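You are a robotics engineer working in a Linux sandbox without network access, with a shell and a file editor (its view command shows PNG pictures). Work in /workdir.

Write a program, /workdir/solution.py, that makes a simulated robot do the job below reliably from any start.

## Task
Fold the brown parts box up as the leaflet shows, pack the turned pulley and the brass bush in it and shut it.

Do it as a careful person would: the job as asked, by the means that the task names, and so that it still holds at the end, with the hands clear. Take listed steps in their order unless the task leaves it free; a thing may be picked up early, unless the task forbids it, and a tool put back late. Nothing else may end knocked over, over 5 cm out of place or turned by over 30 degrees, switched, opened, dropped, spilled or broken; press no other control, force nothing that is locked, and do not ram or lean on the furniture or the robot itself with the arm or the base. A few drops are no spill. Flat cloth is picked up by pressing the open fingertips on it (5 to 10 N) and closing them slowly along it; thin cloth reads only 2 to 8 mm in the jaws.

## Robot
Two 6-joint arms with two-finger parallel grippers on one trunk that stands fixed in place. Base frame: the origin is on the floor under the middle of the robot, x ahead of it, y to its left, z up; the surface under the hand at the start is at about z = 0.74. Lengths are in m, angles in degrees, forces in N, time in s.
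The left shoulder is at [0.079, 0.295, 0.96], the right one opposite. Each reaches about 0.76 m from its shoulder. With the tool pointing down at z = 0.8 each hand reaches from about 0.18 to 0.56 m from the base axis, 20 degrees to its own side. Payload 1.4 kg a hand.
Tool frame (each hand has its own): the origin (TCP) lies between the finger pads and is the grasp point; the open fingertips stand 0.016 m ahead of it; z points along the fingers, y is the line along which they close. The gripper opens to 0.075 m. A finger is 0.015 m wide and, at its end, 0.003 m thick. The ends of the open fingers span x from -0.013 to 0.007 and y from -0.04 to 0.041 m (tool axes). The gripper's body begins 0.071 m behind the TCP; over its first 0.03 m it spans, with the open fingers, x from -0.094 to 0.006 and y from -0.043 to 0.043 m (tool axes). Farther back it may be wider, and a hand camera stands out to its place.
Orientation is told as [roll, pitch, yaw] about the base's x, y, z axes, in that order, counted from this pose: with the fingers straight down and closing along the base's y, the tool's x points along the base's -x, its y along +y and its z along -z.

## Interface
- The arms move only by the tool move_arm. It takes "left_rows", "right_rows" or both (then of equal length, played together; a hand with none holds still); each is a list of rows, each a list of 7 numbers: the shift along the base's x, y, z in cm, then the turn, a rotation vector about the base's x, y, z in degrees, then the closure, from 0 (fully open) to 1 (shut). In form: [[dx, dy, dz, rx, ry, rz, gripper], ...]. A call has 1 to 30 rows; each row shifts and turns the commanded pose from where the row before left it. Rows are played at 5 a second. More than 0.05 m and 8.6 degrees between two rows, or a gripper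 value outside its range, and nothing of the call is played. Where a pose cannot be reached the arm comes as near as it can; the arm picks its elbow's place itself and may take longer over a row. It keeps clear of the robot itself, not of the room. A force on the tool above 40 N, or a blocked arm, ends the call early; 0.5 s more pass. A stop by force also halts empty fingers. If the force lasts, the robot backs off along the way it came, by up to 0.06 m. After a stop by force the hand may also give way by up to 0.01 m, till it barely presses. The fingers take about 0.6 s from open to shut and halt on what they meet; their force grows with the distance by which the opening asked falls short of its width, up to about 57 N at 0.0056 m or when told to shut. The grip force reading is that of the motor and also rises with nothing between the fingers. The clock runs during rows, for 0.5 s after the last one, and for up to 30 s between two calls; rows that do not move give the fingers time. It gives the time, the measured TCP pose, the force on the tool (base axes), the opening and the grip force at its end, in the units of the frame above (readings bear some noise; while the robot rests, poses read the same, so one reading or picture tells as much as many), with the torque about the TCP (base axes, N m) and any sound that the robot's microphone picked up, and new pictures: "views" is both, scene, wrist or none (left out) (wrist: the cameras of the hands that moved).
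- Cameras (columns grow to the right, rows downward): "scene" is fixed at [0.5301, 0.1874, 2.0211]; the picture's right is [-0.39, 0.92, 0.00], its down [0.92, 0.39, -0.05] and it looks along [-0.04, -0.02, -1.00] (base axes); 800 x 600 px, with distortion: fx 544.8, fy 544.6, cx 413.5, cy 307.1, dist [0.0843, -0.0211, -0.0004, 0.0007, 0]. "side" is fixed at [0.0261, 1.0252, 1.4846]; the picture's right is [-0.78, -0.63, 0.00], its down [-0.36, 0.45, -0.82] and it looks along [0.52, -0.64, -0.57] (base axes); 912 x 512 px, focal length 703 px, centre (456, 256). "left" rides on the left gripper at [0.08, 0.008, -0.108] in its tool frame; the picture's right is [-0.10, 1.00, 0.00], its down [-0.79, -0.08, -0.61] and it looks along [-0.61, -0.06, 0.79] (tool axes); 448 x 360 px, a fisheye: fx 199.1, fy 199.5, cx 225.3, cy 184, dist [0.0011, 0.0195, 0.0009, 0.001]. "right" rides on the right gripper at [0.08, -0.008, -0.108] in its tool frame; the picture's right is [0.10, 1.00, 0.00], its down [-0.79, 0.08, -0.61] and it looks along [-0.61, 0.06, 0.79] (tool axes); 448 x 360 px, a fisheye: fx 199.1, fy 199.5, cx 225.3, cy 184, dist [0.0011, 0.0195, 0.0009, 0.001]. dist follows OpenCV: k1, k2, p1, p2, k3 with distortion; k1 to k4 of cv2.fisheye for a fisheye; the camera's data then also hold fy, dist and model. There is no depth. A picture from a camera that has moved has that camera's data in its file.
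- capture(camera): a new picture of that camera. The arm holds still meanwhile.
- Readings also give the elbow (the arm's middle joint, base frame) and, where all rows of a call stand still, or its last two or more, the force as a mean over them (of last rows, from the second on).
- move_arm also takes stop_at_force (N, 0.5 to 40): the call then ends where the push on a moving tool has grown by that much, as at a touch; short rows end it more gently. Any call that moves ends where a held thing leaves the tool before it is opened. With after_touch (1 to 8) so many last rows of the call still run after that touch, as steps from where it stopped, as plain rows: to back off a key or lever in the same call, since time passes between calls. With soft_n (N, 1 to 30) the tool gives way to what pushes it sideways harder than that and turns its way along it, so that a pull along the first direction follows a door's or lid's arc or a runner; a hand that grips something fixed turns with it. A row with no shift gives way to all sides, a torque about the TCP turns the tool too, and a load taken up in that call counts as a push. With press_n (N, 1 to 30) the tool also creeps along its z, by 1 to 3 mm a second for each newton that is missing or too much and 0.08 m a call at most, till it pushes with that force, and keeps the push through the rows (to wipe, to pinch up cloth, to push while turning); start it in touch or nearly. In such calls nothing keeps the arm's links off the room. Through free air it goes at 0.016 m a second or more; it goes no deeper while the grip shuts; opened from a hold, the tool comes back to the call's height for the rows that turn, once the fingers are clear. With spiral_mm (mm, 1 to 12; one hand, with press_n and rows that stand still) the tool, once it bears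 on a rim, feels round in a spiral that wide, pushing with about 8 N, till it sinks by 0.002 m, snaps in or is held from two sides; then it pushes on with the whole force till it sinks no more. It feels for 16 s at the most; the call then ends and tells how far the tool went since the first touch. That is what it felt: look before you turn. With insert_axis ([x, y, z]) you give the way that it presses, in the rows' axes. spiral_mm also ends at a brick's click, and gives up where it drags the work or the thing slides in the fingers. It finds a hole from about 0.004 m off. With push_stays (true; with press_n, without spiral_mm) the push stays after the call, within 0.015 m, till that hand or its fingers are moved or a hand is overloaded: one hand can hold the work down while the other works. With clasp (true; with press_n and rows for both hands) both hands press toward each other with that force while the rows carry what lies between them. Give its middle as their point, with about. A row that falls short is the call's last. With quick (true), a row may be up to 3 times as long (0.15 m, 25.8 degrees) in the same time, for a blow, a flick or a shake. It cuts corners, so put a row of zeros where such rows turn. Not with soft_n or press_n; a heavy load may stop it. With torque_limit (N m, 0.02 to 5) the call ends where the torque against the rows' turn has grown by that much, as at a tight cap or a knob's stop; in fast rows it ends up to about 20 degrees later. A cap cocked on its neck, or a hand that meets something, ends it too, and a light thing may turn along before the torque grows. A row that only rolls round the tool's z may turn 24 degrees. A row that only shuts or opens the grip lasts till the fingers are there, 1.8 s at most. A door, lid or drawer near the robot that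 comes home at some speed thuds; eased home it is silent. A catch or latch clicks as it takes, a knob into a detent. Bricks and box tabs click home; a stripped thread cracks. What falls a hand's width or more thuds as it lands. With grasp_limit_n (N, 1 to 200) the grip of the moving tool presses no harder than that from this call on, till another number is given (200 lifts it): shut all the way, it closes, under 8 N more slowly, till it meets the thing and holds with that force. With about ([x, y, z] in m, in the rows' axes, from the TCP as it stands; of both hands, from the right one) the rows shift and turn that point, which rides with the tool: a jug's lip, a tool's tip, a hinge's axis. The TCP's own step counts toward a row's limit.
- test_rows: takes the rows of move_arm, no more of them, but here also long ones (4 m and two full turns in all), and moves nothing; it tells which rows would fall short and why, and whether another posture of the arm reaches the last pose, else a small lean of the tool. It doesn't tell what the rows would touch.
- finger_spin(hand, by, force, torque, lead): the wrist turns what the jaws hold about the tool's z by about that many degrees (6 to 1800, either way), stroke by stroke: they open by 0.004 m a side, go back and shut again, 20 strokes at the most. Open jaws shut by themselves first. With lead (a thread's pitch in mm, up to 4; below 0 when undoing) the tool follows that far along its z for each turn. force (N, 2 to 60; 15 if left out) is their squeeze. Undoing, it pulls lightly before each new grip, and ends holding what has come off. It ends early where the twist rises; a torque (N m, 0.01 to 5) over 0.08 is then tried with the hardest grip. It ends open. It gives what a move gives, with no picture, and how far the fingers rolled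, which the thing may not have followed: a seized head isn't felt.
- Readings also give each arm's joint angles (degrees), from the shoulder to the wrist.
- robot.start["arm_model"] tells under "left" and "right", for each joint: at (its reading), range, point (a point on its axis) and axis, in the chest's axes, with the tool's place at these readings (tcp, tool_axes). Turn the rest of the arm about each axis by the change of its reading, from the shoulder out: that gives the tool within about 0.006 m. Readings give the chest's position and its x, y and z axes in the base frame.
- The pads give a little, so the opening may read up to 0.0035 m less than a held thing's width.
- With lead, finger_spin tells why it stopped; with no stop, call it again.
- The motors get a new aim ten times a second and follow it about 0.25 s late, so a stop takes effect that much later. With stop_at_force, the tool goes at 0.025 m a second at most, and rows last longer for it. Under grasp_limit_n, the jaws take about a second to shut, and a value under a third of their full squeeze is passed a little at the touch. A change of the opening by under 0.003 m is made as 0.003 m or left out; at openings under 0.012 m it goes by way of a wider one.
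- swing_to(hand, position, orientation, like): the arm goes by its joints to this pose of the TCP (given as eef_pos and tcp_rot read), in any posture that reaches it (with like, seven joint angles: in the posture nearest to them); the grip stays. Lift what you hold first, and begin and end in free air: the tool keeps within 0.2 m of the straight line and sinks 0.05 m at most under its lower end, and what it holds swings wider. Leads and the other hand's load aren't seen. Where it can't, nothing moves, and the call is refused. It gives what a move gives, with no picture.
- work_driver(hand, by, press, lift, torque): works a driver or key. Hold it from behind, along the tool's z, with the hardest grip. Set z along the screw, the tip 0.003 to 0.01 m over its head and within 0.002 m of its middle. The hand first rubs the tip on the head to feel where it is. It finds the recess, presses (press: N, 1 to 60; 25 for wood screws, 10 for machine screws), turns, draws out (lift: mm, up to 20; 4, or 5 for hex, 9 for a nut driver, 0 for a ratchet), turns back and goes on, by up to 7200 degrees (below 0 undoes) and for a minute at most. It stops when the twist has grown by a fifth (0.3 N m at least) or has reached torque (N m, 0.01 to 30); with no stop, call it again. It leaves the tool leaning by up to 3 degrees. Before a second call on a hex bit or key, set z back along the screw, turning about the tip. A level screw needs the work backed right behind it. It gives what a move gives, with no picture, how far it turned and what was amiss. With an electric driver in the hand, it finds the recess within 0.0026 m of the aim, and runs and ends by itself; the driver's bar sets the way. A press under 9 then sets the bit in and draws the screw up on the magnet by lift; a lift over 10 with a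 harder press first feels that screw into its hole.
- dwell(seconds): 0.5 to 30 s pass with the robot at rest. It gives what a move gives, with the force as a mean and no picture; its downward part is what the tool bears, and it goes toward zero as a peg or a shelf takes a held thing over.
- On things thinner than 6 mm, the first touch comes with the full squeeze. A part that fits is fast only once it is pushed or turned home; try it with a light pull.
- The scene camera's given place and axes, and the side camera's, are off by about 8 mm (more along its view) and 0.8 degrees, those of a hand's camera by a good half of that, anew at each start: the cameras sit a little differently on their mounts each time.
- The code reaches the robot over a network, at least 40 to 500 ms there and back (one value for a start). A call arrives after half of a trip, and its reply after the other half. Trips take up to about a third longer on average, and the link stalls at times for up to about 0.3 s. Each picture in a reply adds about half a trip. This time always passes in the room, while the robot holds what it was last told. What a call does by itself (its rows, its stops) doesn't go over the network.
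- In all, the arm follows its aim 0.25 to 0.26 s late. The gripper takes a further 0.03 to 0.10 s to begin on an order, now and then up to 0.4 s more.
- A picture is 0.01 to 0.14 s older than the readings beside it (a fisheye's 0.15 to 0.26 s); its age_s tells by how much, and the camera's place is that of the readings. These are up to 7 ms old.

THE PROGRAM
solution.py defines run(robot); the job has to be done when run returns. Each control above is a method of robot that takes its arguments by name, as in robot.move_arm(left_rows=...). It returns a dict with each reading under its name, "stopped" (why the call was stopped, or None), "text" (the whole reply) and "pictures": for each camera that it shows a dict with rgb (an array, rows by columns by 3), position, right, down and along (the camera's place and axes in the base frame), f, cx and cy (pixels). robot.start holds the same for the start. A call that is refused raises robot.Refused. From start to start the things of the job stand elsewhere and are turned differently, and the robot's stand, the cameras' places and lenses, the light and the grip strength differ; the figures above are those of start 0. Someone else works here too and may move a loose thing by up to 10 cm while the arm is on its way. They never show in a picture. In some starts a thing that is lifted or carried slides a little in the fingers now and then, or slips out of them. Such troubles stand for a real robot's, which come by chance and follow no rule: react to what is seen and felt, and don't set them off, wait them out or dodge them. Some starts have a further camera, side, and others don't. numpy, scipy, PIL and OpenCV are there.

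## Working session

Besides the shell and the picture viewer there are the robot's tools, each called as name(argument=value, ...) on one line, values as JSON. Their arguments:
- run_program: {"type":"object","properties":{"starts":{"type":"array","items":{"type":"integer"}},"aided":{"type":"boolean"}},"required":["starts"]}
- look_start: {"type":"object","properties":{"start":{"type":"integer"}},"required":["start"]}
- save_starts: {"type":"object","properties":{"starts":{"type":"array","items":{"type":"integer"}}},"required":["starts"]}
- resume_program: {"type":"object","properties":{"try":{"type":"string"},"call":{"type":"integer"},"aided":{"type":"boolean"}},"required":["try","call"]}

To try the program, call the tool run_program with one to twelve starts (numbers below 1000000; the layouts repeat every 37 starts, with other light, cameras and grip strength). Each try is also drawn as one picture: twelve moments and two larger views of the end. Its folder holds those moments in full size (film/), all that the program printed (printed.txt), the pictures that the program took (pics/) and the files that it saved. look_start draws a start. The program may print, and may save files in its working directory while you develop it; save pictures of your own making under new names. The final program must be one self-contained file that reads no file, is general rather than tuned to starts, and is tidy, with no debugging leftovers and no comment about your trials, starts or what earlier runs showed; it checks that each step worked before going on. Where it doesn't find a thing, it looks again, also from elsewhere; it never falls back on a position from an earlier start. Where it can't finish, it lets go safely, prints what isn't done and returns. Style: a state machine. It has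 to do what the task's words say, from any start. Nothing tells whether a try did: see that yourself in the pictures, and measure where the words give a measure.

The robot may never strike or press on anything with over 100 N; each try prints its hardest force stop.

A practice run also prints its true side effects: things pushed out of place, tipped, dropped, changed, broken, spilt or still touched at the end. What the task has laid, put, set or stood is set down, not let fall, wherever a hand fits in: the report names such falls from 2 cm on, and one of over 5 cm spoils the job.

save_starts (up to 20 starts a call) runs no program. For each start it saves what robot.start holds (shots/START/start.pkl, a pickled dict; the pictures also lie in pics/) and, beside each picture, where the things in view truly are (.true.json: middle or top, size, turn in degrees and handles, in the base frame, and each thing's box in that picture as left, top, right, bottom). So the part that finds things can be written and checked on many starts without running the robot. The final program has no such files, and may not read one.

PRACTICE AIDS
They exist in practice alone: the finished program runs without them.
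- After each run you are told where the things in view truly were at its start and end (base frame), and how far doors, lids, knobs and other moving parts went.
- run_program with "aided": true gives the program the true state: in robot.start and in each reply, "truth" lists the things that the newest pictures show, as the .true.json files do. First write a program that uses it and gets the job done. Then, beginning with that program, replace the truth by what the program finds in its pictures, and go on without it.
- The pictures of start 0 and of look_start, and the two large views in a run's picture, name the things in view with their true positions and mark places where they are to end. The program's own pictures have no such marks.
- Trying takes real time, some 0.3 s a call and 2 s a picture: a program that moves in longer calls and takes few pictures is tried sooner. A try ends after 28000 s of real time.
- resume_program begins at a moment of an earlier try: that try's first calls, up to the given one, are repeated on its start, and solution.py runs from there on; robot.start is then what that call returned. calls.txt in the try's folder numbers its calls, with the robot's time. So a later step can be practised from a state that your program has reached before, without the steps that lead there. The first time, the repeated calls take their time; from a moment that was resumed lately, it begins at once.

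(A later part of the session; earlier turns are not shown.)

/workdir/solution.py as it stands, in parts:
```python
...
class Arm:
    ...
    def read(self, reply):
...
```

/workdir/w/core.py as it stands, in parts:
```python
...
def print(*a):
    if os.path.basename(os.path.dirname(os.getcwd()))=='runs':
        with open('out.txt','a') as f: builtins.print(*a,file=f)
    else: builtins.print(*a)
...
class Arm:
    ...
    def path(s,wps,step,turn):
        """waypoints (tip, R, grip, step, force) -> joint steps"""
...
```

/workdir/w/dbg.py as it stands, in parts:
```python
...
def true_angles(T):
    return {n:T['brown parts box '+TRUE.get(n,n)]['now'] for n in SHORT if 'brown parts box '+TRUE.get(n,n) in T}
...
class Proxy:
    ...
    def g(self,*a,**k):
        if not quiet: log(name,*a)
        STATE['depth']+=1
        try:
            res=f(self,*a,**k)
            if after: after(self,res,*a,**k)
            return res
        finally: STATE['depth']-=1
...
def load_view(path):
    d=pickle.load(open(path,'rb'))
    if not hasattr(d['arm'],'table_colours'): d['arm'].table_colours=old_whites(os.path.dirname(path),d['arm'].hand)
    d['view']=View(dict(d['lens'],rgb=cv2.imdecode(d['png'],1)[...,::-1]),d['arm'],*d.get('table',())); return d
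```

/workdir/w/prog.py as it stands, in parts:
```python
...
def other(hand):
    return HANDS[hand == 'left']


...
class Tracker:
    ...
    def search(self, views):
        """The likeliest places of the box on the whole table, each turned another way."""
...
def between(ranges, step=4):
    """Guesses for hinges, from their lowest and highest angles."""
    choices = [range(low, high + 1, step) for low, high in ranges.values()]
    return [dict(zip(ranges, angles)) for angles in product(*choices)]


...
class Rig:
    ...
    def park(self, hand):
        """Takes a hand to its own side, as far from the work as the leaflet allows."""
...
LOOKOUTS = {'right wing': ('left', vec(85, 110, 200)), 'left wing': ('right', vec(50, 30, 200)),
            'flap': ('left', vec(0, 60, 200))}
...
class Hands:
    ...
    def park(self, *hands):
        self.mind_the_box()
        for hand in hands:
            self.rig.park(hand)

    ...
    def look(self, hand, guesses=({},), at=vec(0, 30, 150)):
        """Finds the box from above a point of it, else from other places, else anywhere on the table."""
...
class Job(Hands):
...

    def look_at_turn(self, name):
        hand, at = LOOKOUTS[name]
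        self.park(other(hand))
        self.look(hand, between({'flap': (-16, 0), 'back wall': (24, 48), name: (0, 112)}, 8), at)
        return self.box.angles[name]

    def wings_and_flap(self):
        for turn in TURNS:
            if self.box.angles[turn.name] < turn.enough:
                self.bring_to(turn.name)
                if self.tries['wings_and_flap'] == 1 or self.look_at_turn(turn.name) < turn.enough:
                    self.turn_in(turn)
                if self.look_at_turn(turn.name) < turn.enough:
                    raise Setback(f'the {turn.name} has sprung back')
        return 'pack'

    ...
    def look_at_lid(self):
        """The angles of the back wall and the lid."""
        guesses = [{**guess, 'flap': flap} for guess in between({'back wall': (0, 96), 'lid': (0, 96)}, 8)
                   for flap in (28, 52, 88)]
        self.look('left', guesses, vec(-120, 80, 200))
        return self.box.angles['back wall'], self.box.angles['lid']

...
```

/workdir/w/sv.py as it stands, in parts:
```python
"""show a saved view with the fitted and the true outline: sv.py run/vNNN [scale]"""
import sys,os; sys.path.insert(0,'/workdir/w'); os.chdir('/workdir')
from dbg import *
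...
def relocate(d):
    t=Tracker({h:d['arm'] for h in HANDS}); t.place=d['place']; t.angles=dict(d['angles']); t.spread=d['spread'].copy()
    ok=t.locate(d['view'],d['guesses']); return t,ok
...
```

```bash
cd /workdir; ./build final; awk 'length>120' solution.py; wc -l solution.py; python3 -m pyflakes solution.py 2>&1 | head; cp solution.py w/solution_138.py; awk '/===== back_wall/{f=1} /===== wings/{f=0} f' runs/138_start3988/out.txt | cut -c1-200; awk '/===== roll/{f=1} /===== back_wall/{f=0} f' runs/138_start3992/out.txt | grep -v " go " | cut -c1-200
```

```text
2300 solution.py
python3.13: No module named pyflakes
 366  831.3 ===== back_wall
 366  831.3 carry_box [375.0 -85.0 10.0]
 369  836.5  locate v70 r OK  m151 c0.01 s0.00 [358.0 -75.2 0.2] mv [2.8 0.6 0.3] err [16.0 5.8 1.2]
 370  838.9   go r [91.5 0.0 38.0] miss [-2.0 -3.2 0.4] op 40.0 /0 F [-0.5 -1.0 0.5]
 371  840.5   go r [91.5 0.0 38.0] miss [0.3 -1.3 -0.1] op 2.0 /53 F [-0.2 0.2 5.0]
 373  843.4   go r [91.5 0.0 38.0] miss [0.9 -0.9 0.5] op 25.0 /0 F [-0.5 -0.5 0.6]
 376  848.3  locate v71 r OK  m169 c0.00 s0.00 [373.6 -84.8 10.0] mv [-1.4 0.2 -0.0] err [13.6 5.2 1.1]
 379  852.1 locate v72 r OK  m118 c0.00 s0.00 [373.1 -85.2 9.7] mv [-0.6 -0.4 -0.3] err [13.1 4.8 0.8]
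 380  857.1  go r [10.0 -58.0 35.0] miss [-1.0 -1.0 -0.5] op 43.7 /0 F [0.3 0.1 0.9]
 381  858.9  go r [10.0 -58.0 35.0] miss [-1.4 -1.6 -1.7] op 8.8 /53 F [-1.1 -0.1 3.2]
 383  862.6  TEXT left hand out of reach, approached as far as the arm can: row 5 (row 5: the arm would meet the robot's body; short by 0.004 m and 0.0 degrees)
 384  863.4 SETBACK the left arm fell short @ enter:1879 back_wall:2098 go:1469 move:919 play:901
 385  863.4 TRUE setback [360.0 -90.0 9.0]  rs90 lfe90 rfe90 fw90 wt80 iw100
 385  863.4 back_off
 393  877.0 ===== back_wall
 395  881.7 locate v73 l OK  m158 c0.01 s0.00 [374.1 -84.9 10.0] mv [1.0 0.4 0.3] err [14.1 5.1 1.0] |  | T 
 398  890.5 locate v74 r OK  m121 c0.01 s0.00 [375.6 -85.2 9.6] mv [1.5 -0.3 -0.4] err [15.6 4.8 0.6]
 399  895.5  go r [10.0 -58.0 35.0] miss [-1.2 2.3 0.2] op 44.0 /0 F [-0.1 -0.3 0.4]
 400  897.1  go r [10.0 -58.0 35.0] miss [-1.0 2.4 -0.4] op 8.8 /53 F [-0.6 0.7 3.9]
 402  900.9  go l [-30.0 304.6 13.0] miss [-3.0 2.2 -1.1] op 0.0 /40 F [0.3 -0.2 1.2]
 403  902.6  go r [10.0 -69.1 34.8] miss [-1.8 -2.5 -1.0] op 8.8 /53 F [-0.6 -0.2 1.1]
 404  904.0  go l [-30.0 269.6 13.0] miss [-1.7 1.1 -0.4] op 0.0 /41 F [2.0 0.2 -0.9]
 405  905.8  go r [10.0 -58.0 35.0] miss [3.2 2.2 -0.6] op 8.8 /53 F [-1.2 -0.6 12.5]
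 406  912.6  go l [-30.0 51.0 201.3] miss [0.7 0.6 -1.7] op 0.0 /40 F [-1.8 2.4 -0.1]
 408  921.2  TRUE held [363.0 -86.0 9.0] tilt1 ls89 rbe89 bw86 l9 fl3
 409  925.4  go l [-30.0 225.0 121.1] miss [-2.6 0.7 -2.6] op 0.0 /41 F [-0.3 0.6 0.6]
 411  928.6  go r [10.0 -58.0 35.0] miss [2.9 1.4 -0.6] op 8.8 /53 F [-0.8 -0.4 1.5]
 412  930.0  go r [10.0 -58.0 35.0] miss [3.4 0.5 -0.5] op 43.7 /0 F [-1.1 -0.2 0.3]
 416  939.1 locate v75 l OK  m161 c0.01 s0.00 [377.2 -81.8 9.7] mv [1.7 3.4 0.1] err [13.2 4.2 1.0] | bw41 | T bw40
 308  776.9 ===== roll
 310  778.8  locate v68 l OK  m202 c0.01 s0.00 [354.7 -59.9 -0.7] mv [1.8 -2.2 -0.4] err [0.7 -2.9 -0.1]
 325  806.5  STOPPED stopped in row 1 (right hand): the held thing left the tool; the commanded pose is now the measured one
 331  816.3 seat_tabs
 346  841.7 seat_tabs
 351  850.1   STOPPED stopped in row 4 (right hand): the held thing left the tool; the commanded pose is now the measured one
 361  866.8 seat_tabs
 376  892.6 seat_tabs
 381  901.5   STOPPED stopped in row 3 (right hand): the held thing left the tool; the commanded pose is now the measured one
 392  920.5 seat_tabs
 396  927.7   STOPPED stopped in row 4 (right hand): the held thing left the tool; the commanded pose is now the measured one
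 417  964.6 locate v69 r OK  m121 c0.01 s0.00 [352.8 -58.0 -0.4] mv [-1.8 1.9 0.3] err [-1.2 -1.0 -0.0] | fw91 wt82 iw98 | T fw90 wt76 iw103
 417  964.6 SETBACK the tabs have not clicked home @ enter:1879 roll:2043
 418  964.6 TRUE setback   lfe90 rfe90 fw90 wt76 iw103
 418  964.6 back_off
 425  978.4 ===== roll
 427  982.6 locate v70 r OK  m123 c0.01 s0.00 [354.0 -57.9 -0.3] mv [1.2 0.1 0.1] err [0.0 -0.9 0.1] | fw88 wt82 iw98 | T fw90 wt76 iw103
 429  988.0  locate v71 l OK  m176 c0.01 s0.00 [356.1 -57.5 -0.1] mv [2.1 0.4 0.3] err [2.1 -0.5 0.3]
 433  996.4 locate v72 r OK  m124 c0.00 s0.00 [355.0 -57.4 -0.4] mv [-1.1 0.1 -0.3] err [1.0 -0.4 -0.1]
 434 1001.0 seat_tabs
 454 1034.8 seat_tabs
 460 1044.6   TEXT heard: click, click
 472 1065.7 locate v73 r OK  m127 c0.01 s0.00 [353.1 -57.9 -0.3] mv [-1.9 -0.4 0.1] err [-0.9 -0.9 0.1] | fw88 wt82 iw98 | T fw90 wt80 iw99
```

```bash
cd /workdir; for f in runs/138_start*/out.txt; do echo $f | cut -c6-18; grep -A1 "FAIL" $f | grep -v "^--" | cut -c1-130; done | head -70; awk '/===== wings/{f=1} /===== pack/{f=0} f' runs/138_start3992/out.txt | head -22| cut -c1-200
```

```text
138_start3959
 498 1156.1 locate v91 r FAIL  m75 c0.00 s0.18 [357.4 -59.5 0.5] mv [0.0 0.0 0.0] err [6.4 1.5 0.2]
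 500 1158.7 locate v92 r OK  m100 c0.01 s0.07 [356.8 -61.4 1.1] mv [-0.6 -1.9 0.6] err [5.8 -0.4 0.8]
 525 1195.7 locate v97 r FAIL  m98 c0.06 s0.16 [356.8 -61.4 1.1] mv [0.0 0.0 0.0] err [5.8 -0.4 0.8]
 527 1198.3 locate v98 r OK  m101 c0.07 s0.06 [357.3 -60.7 1.2] mv [0.5 0.7 0.1] err [6.3 0.3 0.9]
138_start3961
138_start3964
  67  138.3  locate v26 l FAIL  m120 c0.39 s0.00 [426.0 143.6 -136.8] mv [0.0 0.0 0.0] err [2.0 10.6 1.5]
  72  151.3  locate v27 l OK  m171 c0.01 s0.00 [447.6 105.8 -126.4] mv [-20.3 33.8 -18.0] err [1.6 9.8 1.0]
 429  987.2  locate v81 r FAIL  m115 c0.19 s0.00 [386.1 -129.2 25.7] mv [0.0 0.0 0.0] err [11.1 4.8 1.1]
 431  989.4  locate v82 r FAIL  m114 c0.18 s0.00 [386.1 -129.2 25.7] mv [0.0 0.0 0.0] err [11.1 4.8 1.1]
 433  993.9  locate v83 r OK  m184 c0.00 s0.00 [384.1 -128.6 25.9] mv [-2.0 0.5 0.2] err [9.1 5.4 1.2]
 575 1287.2  locate v109 r FAIL  m101 c0.07 s0.18 [357.9 -66.4 9.2] mv [0.0 0.0 0.0] err [9.9 6.6 0.8]
 577 1289.4  locate v110 r FAIL  m96 c0.07 s0.16 [357.9 -66.4 9.2] mv [0.0 0.0 0.0] err [9.9 6.6 0.8]
 579 1292.8  locate v111 r FAIL  m94 c0.06 s0.21 [357.9 -66.4 9.2] mv [0.0 0.0 0.0] err [9.9 6.6 0.9]
 581 1295.4  locate v112 r OK  m125 c0.07 s0.09 [354.1 -65.4 9.9] mv [-3.8 1.0 0.7] err [6.1 7.6 1.5]
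138_start3965
138_start3970
 178  414.0  locate v50 r FAIL  m38 c0.01 s0.00 [383.5 -8.2 -94.5] mv [0.0 0.0 0.0] err [-6.5 -6.2 -0.5]
 180  416.4  locate v51 r OK  m44 c0.01 s0.00 [381.6 -8.1 -95.3] mv [-1.9 0.1 -0.8] err [-8.4 -6.1 -1.2]
138_start3973
138_start3974
138_start3982
 552 1293.7  locate v103 r FAIL  m116 c0.06 s0.20 [360.1 -54.9 -0.6] mv [0.0 0.0 0.0] err [-5.9 -6.9 -1.7]
 554 1296.1  locate v104 r FAIL  m119 c0.06 s0.20 [360.1 -54.9 -0.6] mv [0.0 0.0 0.0] err [-5.9 -6.9 -1.7]
 556 1299.8  locate v105 r FAIL  m97 c0.06 s0.16 [360.1 -54.9 -0.6] mv [0.0 0.0 0.0] err [-5.9 -6.9 -1.7]
 558 1302.6  locate v106 r OK  m124 c0.07 s0.06 [357.2 -55.4 -0.4] mv [-2.9 -0.6 0.2] err [-8.8 -7.4 -1.6]
138_start3988
 450 1028.5  locate v81 r FAIL  m27 c0.02 s0.00 [305.3 -192.2 -4.5] mv [0.0 0.0 0.0] err [17.3 0.8 0.6]
 452 1030.6  locate v82 r OK  m66 c0.03 s0.00 [306.6 -185.1 -4.2] mv [1.3 7.1 0.3] err [18.6 7.9 0.9]
 550 1247.8 locate v99 r FAIL  m105 c0.00 s0.16 [352.6 -163.6 10.1] mv [0.0 0.0 0.0] err [13.6 4.4 1.2]
 552 1250.2 locate v100 r OK  m103 c0.00 s0.14 [352.7 -162.2 9.9] mv [0.2 1.4 -0.2] err [13.7 5.8 0.9]
 577 1284.8 locate v105 r FAIL  m108 c0.05 s0.16 [352.7 -162.2 9.9] mv [0.0 0.0 0.0] err [13.7 5.8 0.9]
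 579 1287.3 locate v106 r OK  m108 c0.06 s0.13 [352.5 -161.6 9.9] mv [-0.2 0.6 -0.0] err [13.5 6.4 0.9]
138_start3991
 579 1346.8 locate v106 r FAIL  m100 c0.00 s0.21 [353.8 -56.4 -0.7] mv [0.0 0.0 0.0] err [-1.2 1.6 -0.7]
 581 1349.5 locate v107 r OK  m132 c0.01 s0.05 [353.1 -54.6 -0.3] mv [-0.7 1.8 0.4] err [-1.9 3.4 -0.3]
 606 1385.0 locate v112 r FAIL  m107 c0.06 s0.20 [353.1 -54.6 -0.3] mv [0.0 0.0 0.0] err [-1.9 2.4 -0.1]
 608 1387.7 locate v113 r OK  m136 c0.07 s0.06 [353.4 -54.8 -0.4] mv [0.2 -0.1 -0.1] err [-1.6 2.2 -0.2]
138_start3992
138_start3993
 286  671.8  locate v70 l FAIL  m36 c0.01 s0.00 [388.5 3.4 269.9] mv [0.0 0.0 0.0] err [14.5 1.4 0.2]
 288  674.1  locate v71 l FAIL  m37 c0.01 s0.00 [388.5 3.4 269.9] mv [0.0 0.0 0.0] err [14.5 1.4 0.2]
 300  707.1  locate v72 l OK  m59 c0.01 s0.00 [389.5 0.8 269.8] mv [1.0 -2.6 -0.2] err [15.5 -1.2 0.1]
 493 1122.8 ===== wings_and_flap
 493 1122.8 carry_box [365.0 -110.0 15.0]
 497 1136.1  locate v76 r OK  m90 c0.01 s0.00 [358.4 -55.9 -0.7] mv [2.3 0.5 -0.1] err [1.4 0.1 0.1]
 498 1138.9   go r [91.5 0.0 38.0] miss [-2.5 -0.2 0.0] op 40.0 /0 F [0.1 0.5 -0.6]
 499 1140.6   go r [91.5 0.0 38.0] miss [-0.5 1.0 -1.5] op 2.1 /59 F [-0.0 1.7 4.6]
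 501 1144.4   go r [91.5 0.0 38.0] miss [-3.2 0.6 -7.2] op 25.1 /0 F [2.0 0.6 -0.1]
 504 1149.8  locate v77 r OK  m149 c0.00 s0.00 [360.1 -108.1 14.5] mv [-4.9 1.9 -0.5] err [-0.9 -1.1 0.1]
 504 1149.8 turn_in right wing
 507 1154.8   locate v78 r OK  m156 c0.01 s0.00 [361.7 -107.3 14.2] mv [1.6 0.7 -0.3] err [0.7 -0.3 -0.1]
 509 1160.1   HOLD wings_and_flap [0.0 -59.0 61.0] [-0.2 -0.5 -1.2] op 5.3
 511 1163.3  locate v79 l OK  m113 c0.01 s0.00 [363.3 -111.6 15.1] mv [1.7 -4.3 1.0] err [2.3 -4.6 0.7]
 512 1166.5   go l [119.0 161.5 88.4] miss [-1.6 3.8 1.3] op 54.5 /0 F [0.2 -0.1 0.3]
 513 1168.6   go l [119.0 161.5 88.4] miss [-1.3 3.0 -0.8] op 2.1 /59 F [1.8 1.9 3.3]
 515 1177.4   go l [56.6 115.0 123.1] miss [2.4 9.4 -1.2] op 2.3 /59 F [3.6 -0.6 1.9]
 517 1186.2   TRUE held [359.0 -104.0 15.5]  rs89 rbe87 bw57 l3 fl-19 rw155
 518 1189.8   go l [82.6 140.7 112.3] miss [-1.3 7.3 -0.9] op 2.1 /59 F [-1.8 2.7 1.0]
 519 1191.2   go l [82.6 140.7 112.3] miss [0.6 2.9 -0.9] op 29.9 /0 F [-1.3 1.6 -0.1]
 520 1192.8   go l [81.3 167.9 148.2] miss [1.5 -0.4 -0.4] op 29.9 /0 F [0.3 -0.3 -0.6]
 524 1202.9 locate v80 l OK  m156 c0.00 s0.00 [359.8 -106.5 15.1] mv [-3.5 5.2 -0.0] err [1.8 -4.5 -0.4] | fl-16 bw41 rw82 | T fl-8 bw41 rw85
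 524 1202.9 carry_box [430.0 -65.0 -8.0]
 528 1217.1  locate v81 r OK  m93 c0.01 s0.00 [358.9 -101.9 15.4] mv [-0.8 4.6 0.2] err [0.9 0.1 -0.1]
 529 1220.2   go r [-91.5 0.0 38.0] miss [-2.8 -1.1 -2.7] op 40.0 /0 F [-0.2 -0.6 1.2]
```

```bash
cd /workdir; python3 w/sv.py 138_3964/109 138_3964/111 138_3964/81 138_3982/103
```

```text
138_3964/109 False 101 0.07 [357.9 -66.4 9.2] fw88 wt82 iw98 bw39 l5 fl103 ls86 lw90 lfe81 lbe85 rs86 rw89 rfe81 rbe84 | T ls90 rs90 lfe90 rfe90 lbe87 rbe87 fw90 wt81 iw98 bw40 lw93 cam [-86.8 -151.2 218.0]
138_3964/111 False 94 0.06 [357.9 -66.4 9.2] fw88 wt82 iw98 bw39 l5 fl103 ls85 lw90 lfe80 lbe85 rs87 rw89 rfe80 rbe84 | T ls90 rs90 lbe87 rbe87 fw90 wt81 iw98 bw40 fl59 lw93 rw92 cam [-92.9 -40.8 296.4]
138_3964/81 False 113 0.18 [386.1 -129.2 25.7] fw90 wt82 iw98 bw40 ls87 lfe84 lbe85 rs88 rw88 rfe80 rbe84 | T ls90 rs90 lfe90 rfe90 lbe87 rbe88 fw90 wt80 iw99 bw41 cam [-84.8 -85.8 248.7]
138_3982/103 False 116 0.06 [360.1 -54.9 -0.6] fw88 wt82 iw98 bw41 fl87 ls87 lw90 lfe80 lbe85 rs86 rw90 rfe82 rbe85 | T ls90 rs90 lfe90 rfe90 lbe88 rbe88 fw90 wt81 iw98 bw39 lw94 cam [-84.1 -135.5 209.6]
```

View /tmp/v.png

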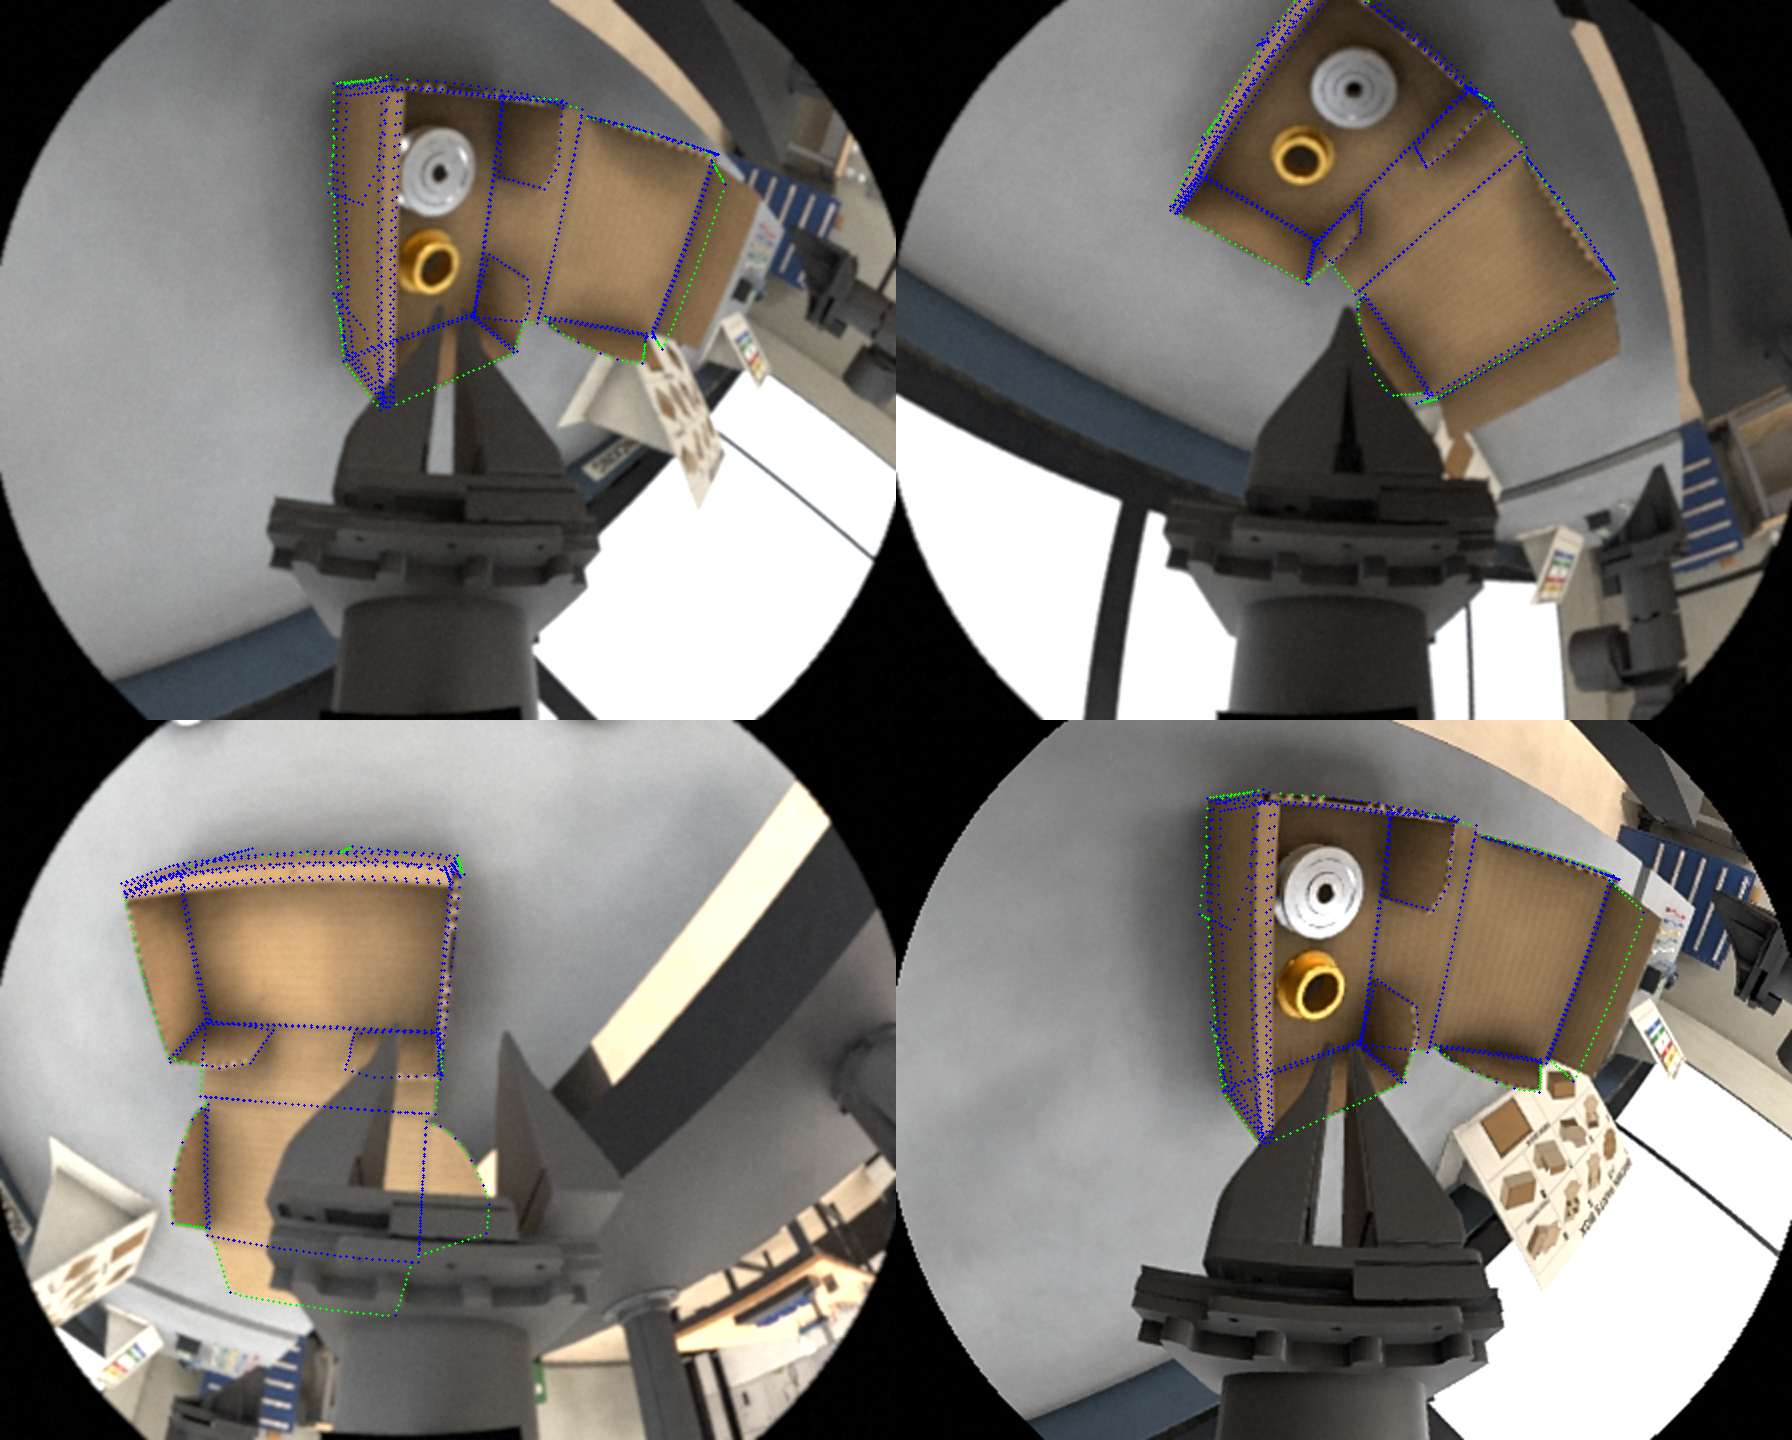

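```bash
cd /workdir; cat > /tmp/e3.py <<'EOF'
import sys; sys.path.insert(0,'/workdir/w'); from ed import *
cut('j',"    def look_at_turn(self, name):","    def wings_and_flap(self):","""    def look_at_turn(self, turn):
        hand, at = LOOKOUTS[turn.name]
        self.park(other(hand))
        self.look(hand, between({'flap': (-16, 0), 'back wall': (24, 48), turn.name: (0, int(turn.rest))}, 8), at)
        return self.box.angles[turn.name]

""")
sub('j',"== 1 or self.look_at_turn(turn.name) <","== 1 or self.look_at_turn(turn) <")
sub('j',"if self.look_at_turn(turn.name) <","if self.look_at_turn(turn) <")
sub('j',"for flap in (28, 52, 88)]","for flap in (28, 56, 88) if flap < 80 or sum(guess.values()) > 140]")
EOF
python3 /tmp/e3.py; ./build; cat > w/r12.py <<'EOF'
from sv import *
import re
NEW=[{**g,'flap':f} for g in between({'back wall':(0,96),'lid':(0,96)},8) for f in (28,56,88) if f<80 or sum(g.values())>140]
for run in sorted(glob.glob('/workdir/runs/%s_start*'%sys.argv[1])):
    out=[]; prev=None
    for l in open(run+'/out.txt'):
        m=re.search(r'locate v(\d+) .*\| T',l)
        if not m or int(m[1])<70: continue
        d=load_view(run+'/v%03d.pkl'%int(m[1])); keys=list(d['guesses'][0])
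        if keys==['flap','back wall']: d['guesses']=between({'flap':(0,59),'back wall':(24,48)},8)
        elif keys==['back wall','lid','flap']:
            d['guesses']=NEW
            if prev is not None: d['angles']=dict(d['angles'],flap=prev); prev=None
        elif keys[-1].endswith('wing') and len(keys)==3: d['guesses']=between({'flap':(-16,0),'back wall':(24,48),keys[-1]:(0,int(d['angles'][keys[-1]]))},8)
        else: continue
        t,ok=relocate(d); T=true_angles(d['truth'])
        if keys==['flap','back wall']: prev=t.angles['flap']
        out.append(('' if ok else 'FAIL ')+','.join('%d/%d'%(t.angles[k],T.get(k,-1)) for k in (keys if len(keys)<3 or 'lid' in keys else keys[2:])))
    print(run[-4:],*out,sep='  ',flush=True)
EOF
(python3 w/r12.py 138 > /tmp/a.txt &  python3 w/r12.py 13[17] > /tmp/b.txt; wait); cat /tmp/a.txt /tmp/b.txt
```

```text
3959  89/92  52/56  90/93  56/55,41/37  37/37,5/5,56/55  90/87,87/92,88/87
3961  89/92  51/-1  88/92  55/58,37/38  35/38,3/0,56/58  93/87,81/92,88/87
3964  88/92  52/56  90/93  56/59,40/40  39/40,1/0,56/59  89/87,83/91,88/88
3965  90/93  51/-1  89/92  55/58,37/38  35/37,4/0,56/58  87/87,87/92,88/87
3970  88/93  49/-1  89/93  57/59,35/36  35/36,2/0,57/59  88/87,86/91,88/87
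3973  90/94  51/55  86/93  57/59,36/37  35/37,3/0,57/59  87/87,87/91,88/88
3974  90/93  52/56  90/94  57/59,39/39  37/39,2/0,56/59  88/87,88/91,88/88
3982  90/93  52/55  90/93  57/59,39/40  38/39,2/0,56/59  89/87,86/92,88/87
3988  89/94  52/55  89/93  53/55,42/42  41/42,2/0,57/55  87/87,89/91,88/88
3991  89/92  51/56  90/93  57/59,39/40  37/39,2/0,56/59  88/87,87/92,88/87
3992  82/85  52/-1  90/94  56/58,40/41  40/40,0/0,56/58  88/87,88/91,88/87
3993  89/93  52/-1  90/94  58/59,37/38  34/37,4/0,56/59  88/87,87/92,88/87
3888  35/38,3/0,47/50  35/37,3/0,46/50  88/87,87/92,88/87
3889  38/39,2/0,50/52  38/39,2/0,50/52  88/87,87/91,88/87
3891  38/39,2/0,48/50  37/39,2/0,48/50  88/87,87/91,88/88
3892  39/40,1/0,51/53  39/39,1/0,51/53  88/87,87/91,88/88
3893  37/40,3/0,49/51  37/40,3/0,49/51  87/87,87/91,88/88
3895  38/40,2/0,49/51  38/40,2/0,49/51  88/87,88/92,88/87
3897  39/40,1/0,45/47  37/40,4/0,43/47  88/87,95/92,88/87
3899  38/40,2/0,56/51  38/40,3/0,49/51  87/87,89/92,88/87
3900  38/39,2/0,47/49  38/39,1/0,56/49  88/87,88/91,88/88
3901  38/40,3/0,56/51  37/40,3/0,48/51  88/87,88/91,88/88
3914  38/39,1/0,56/52  38/39,1/0,55/52  89/87,85/91,88/88
3917  38/40,3/0,56/51  36/40,4/0,48/51  87/87,87/91,88/88
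3922  87/92  56/55  96/93  56/58,38/39  39/39,0/0,56/58  88/87,87/92,88/87
3923  90/93  56/55  86/92  56/59,37/37  36/37,1/0,58/59  87/87,96/92,88/87
3924
3927  90/93  56/56  96/92  48/59,37/38  34/38,7/0,55/59  88/87,88/91,88/88
3931  89/93  56/56  96/93  59/58,39/40  38/40,1/0,56/58  88/87,87/91,88/88
3933  89/93  24/56  54/55  96/93  57/57,28/26  26/26,5/5,55/57  88/87,88/91,88/88
3935  89/92  24/55  56/56  96/92  57/57,32/31  31/31,3/3,55/57  88/87,88/92,88/87
3945
3951
3954  89/92  56/55  96/92  56/59,37/38  38/38,0/0,56/59  88/87,87/92,88/87
3955
3957  89/93  56/56  96/92  56/59,37/38  37/38,1/0,56/59  88/87,88/92,88/87
```

```bash
cd /workdir; ./build final; awk 'length>120' solution.py; python3 - <<'EOF'
import ast,re,collections
src=open('/workdir/solution.py').read(); t=ast.parse(src)
words=collections.Counter(re.findall(r'\w+',src))
names=set()
for n in ast.walk(t):
    if isinstance(n,(ast.FunctionDef,ast.ClassDef)): names.add(n.name); 
    if isinstance(n,ast.Name) and isinstance(n.ctx,ast.Store): names.add(n.id)
    if isinstance(n,ast.Attribute) and isinstance(n.ctx,ast.Store): names.add(n.attr)
    if isinstance(n,ast.alias): names.add(n.asname or n.name)
print('once:',[n for n in names if words[n]==1])
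for f in ast.walk(t):
    if isinstance(f,ast.FunctionDef):
        st={n.id for n in ast.walk(f) if isinstance(n,ast.Name) and isinstance(n.ctx,ast.Store)}|{a.arg for a in f.args.args}
        ld={n.id for n in ast.walk(f) if isinstance(n,ast.Name) and isinstance(n.ctx,ast.Load)}
        if st-ld-{'_','self'}: print(f.name,st-ld-{'_','self'})
EOF
grep -n "open(\|import \|truth\|print(\|#" solution.py; python3 w/dry2.py 137_3924 | cut -c1-300; rm -rf /tmp/src_139; cp -r src /tmp/src_139; cp solution.py w/solution_139.py; ./build final; cmp solution.py w/solution_139.py && echo same
```

```text
once: []
6:from collections import Counter, namedtuple
7:from contextlib import suppress
8:from copy import copy
9:from functools import partial
10:from itertools import product
12:import cv2
13:import numpy as np
14:from scipy import ndimage
15:from scipy.spatial import cKDTree
30:# ---------------------------------------------------------------- geometry
121:# ---------------------------------------------------------------- the box
207:# ---------------------------------------------------------------- the arms
214:# A waypoint: the tool's `point` goes to `at` in steps of `step` and exerts `force` there.
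218:# Balls (x, y, z, radius) round the hand's outermost parts in the tool frame, then the radii of those round the arm.
252:    # Joint offsets 6, sag 3, backlash 6, camera turn 3 and shift 3, mount tilt 2 and shift 3, link lengths 2.
418:# ---------------------------------------------------------------- pictures
498:# ---------------------------------------------------------------- finding the box in a picture
740:# ---------------------------------------------------------------- the parts and the room
835:# ---------------------------------------------------------------- moving
1001:# ---------------------------------------------------------------- poses at the box, in the box frame
1067:# The wrist's range is too short for the left wing, which takes two pinches.
1155:# Shut fingers under the inner wall that lift the front wall off the table with it.
1232:# ---------------------------------------------------------------- where to work
1455:# ---------------------------------------------------------------- looking and handling
1571:    # -------- moving the box
1623:    # -------- folding
1707:    # -------- the parts
1840:# ---------------------------------------------------------------- the job
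1851:    # Postures over the blank: x, y, z, tilt, spin and lean.
1866:                print(f'Stopped at the step "{state}": {self.undone}.')
1871:                print(f'{state}: {setback}')
1876:        print('The box is folded, packed and shut.')
1902:    # -------- getting ready
1963:    # -------- the leaflet's steps
2226:        if self.tries['shut'] > 1:  # a lid that has been creased before gives way, unless it is pushed near its hinge
2284:    def reopen(self):
same
```

```bash
cd /workdir && cmp solution.py w/solution_139.py && wc -l solution.py
```

```text
2300 solution.py
```

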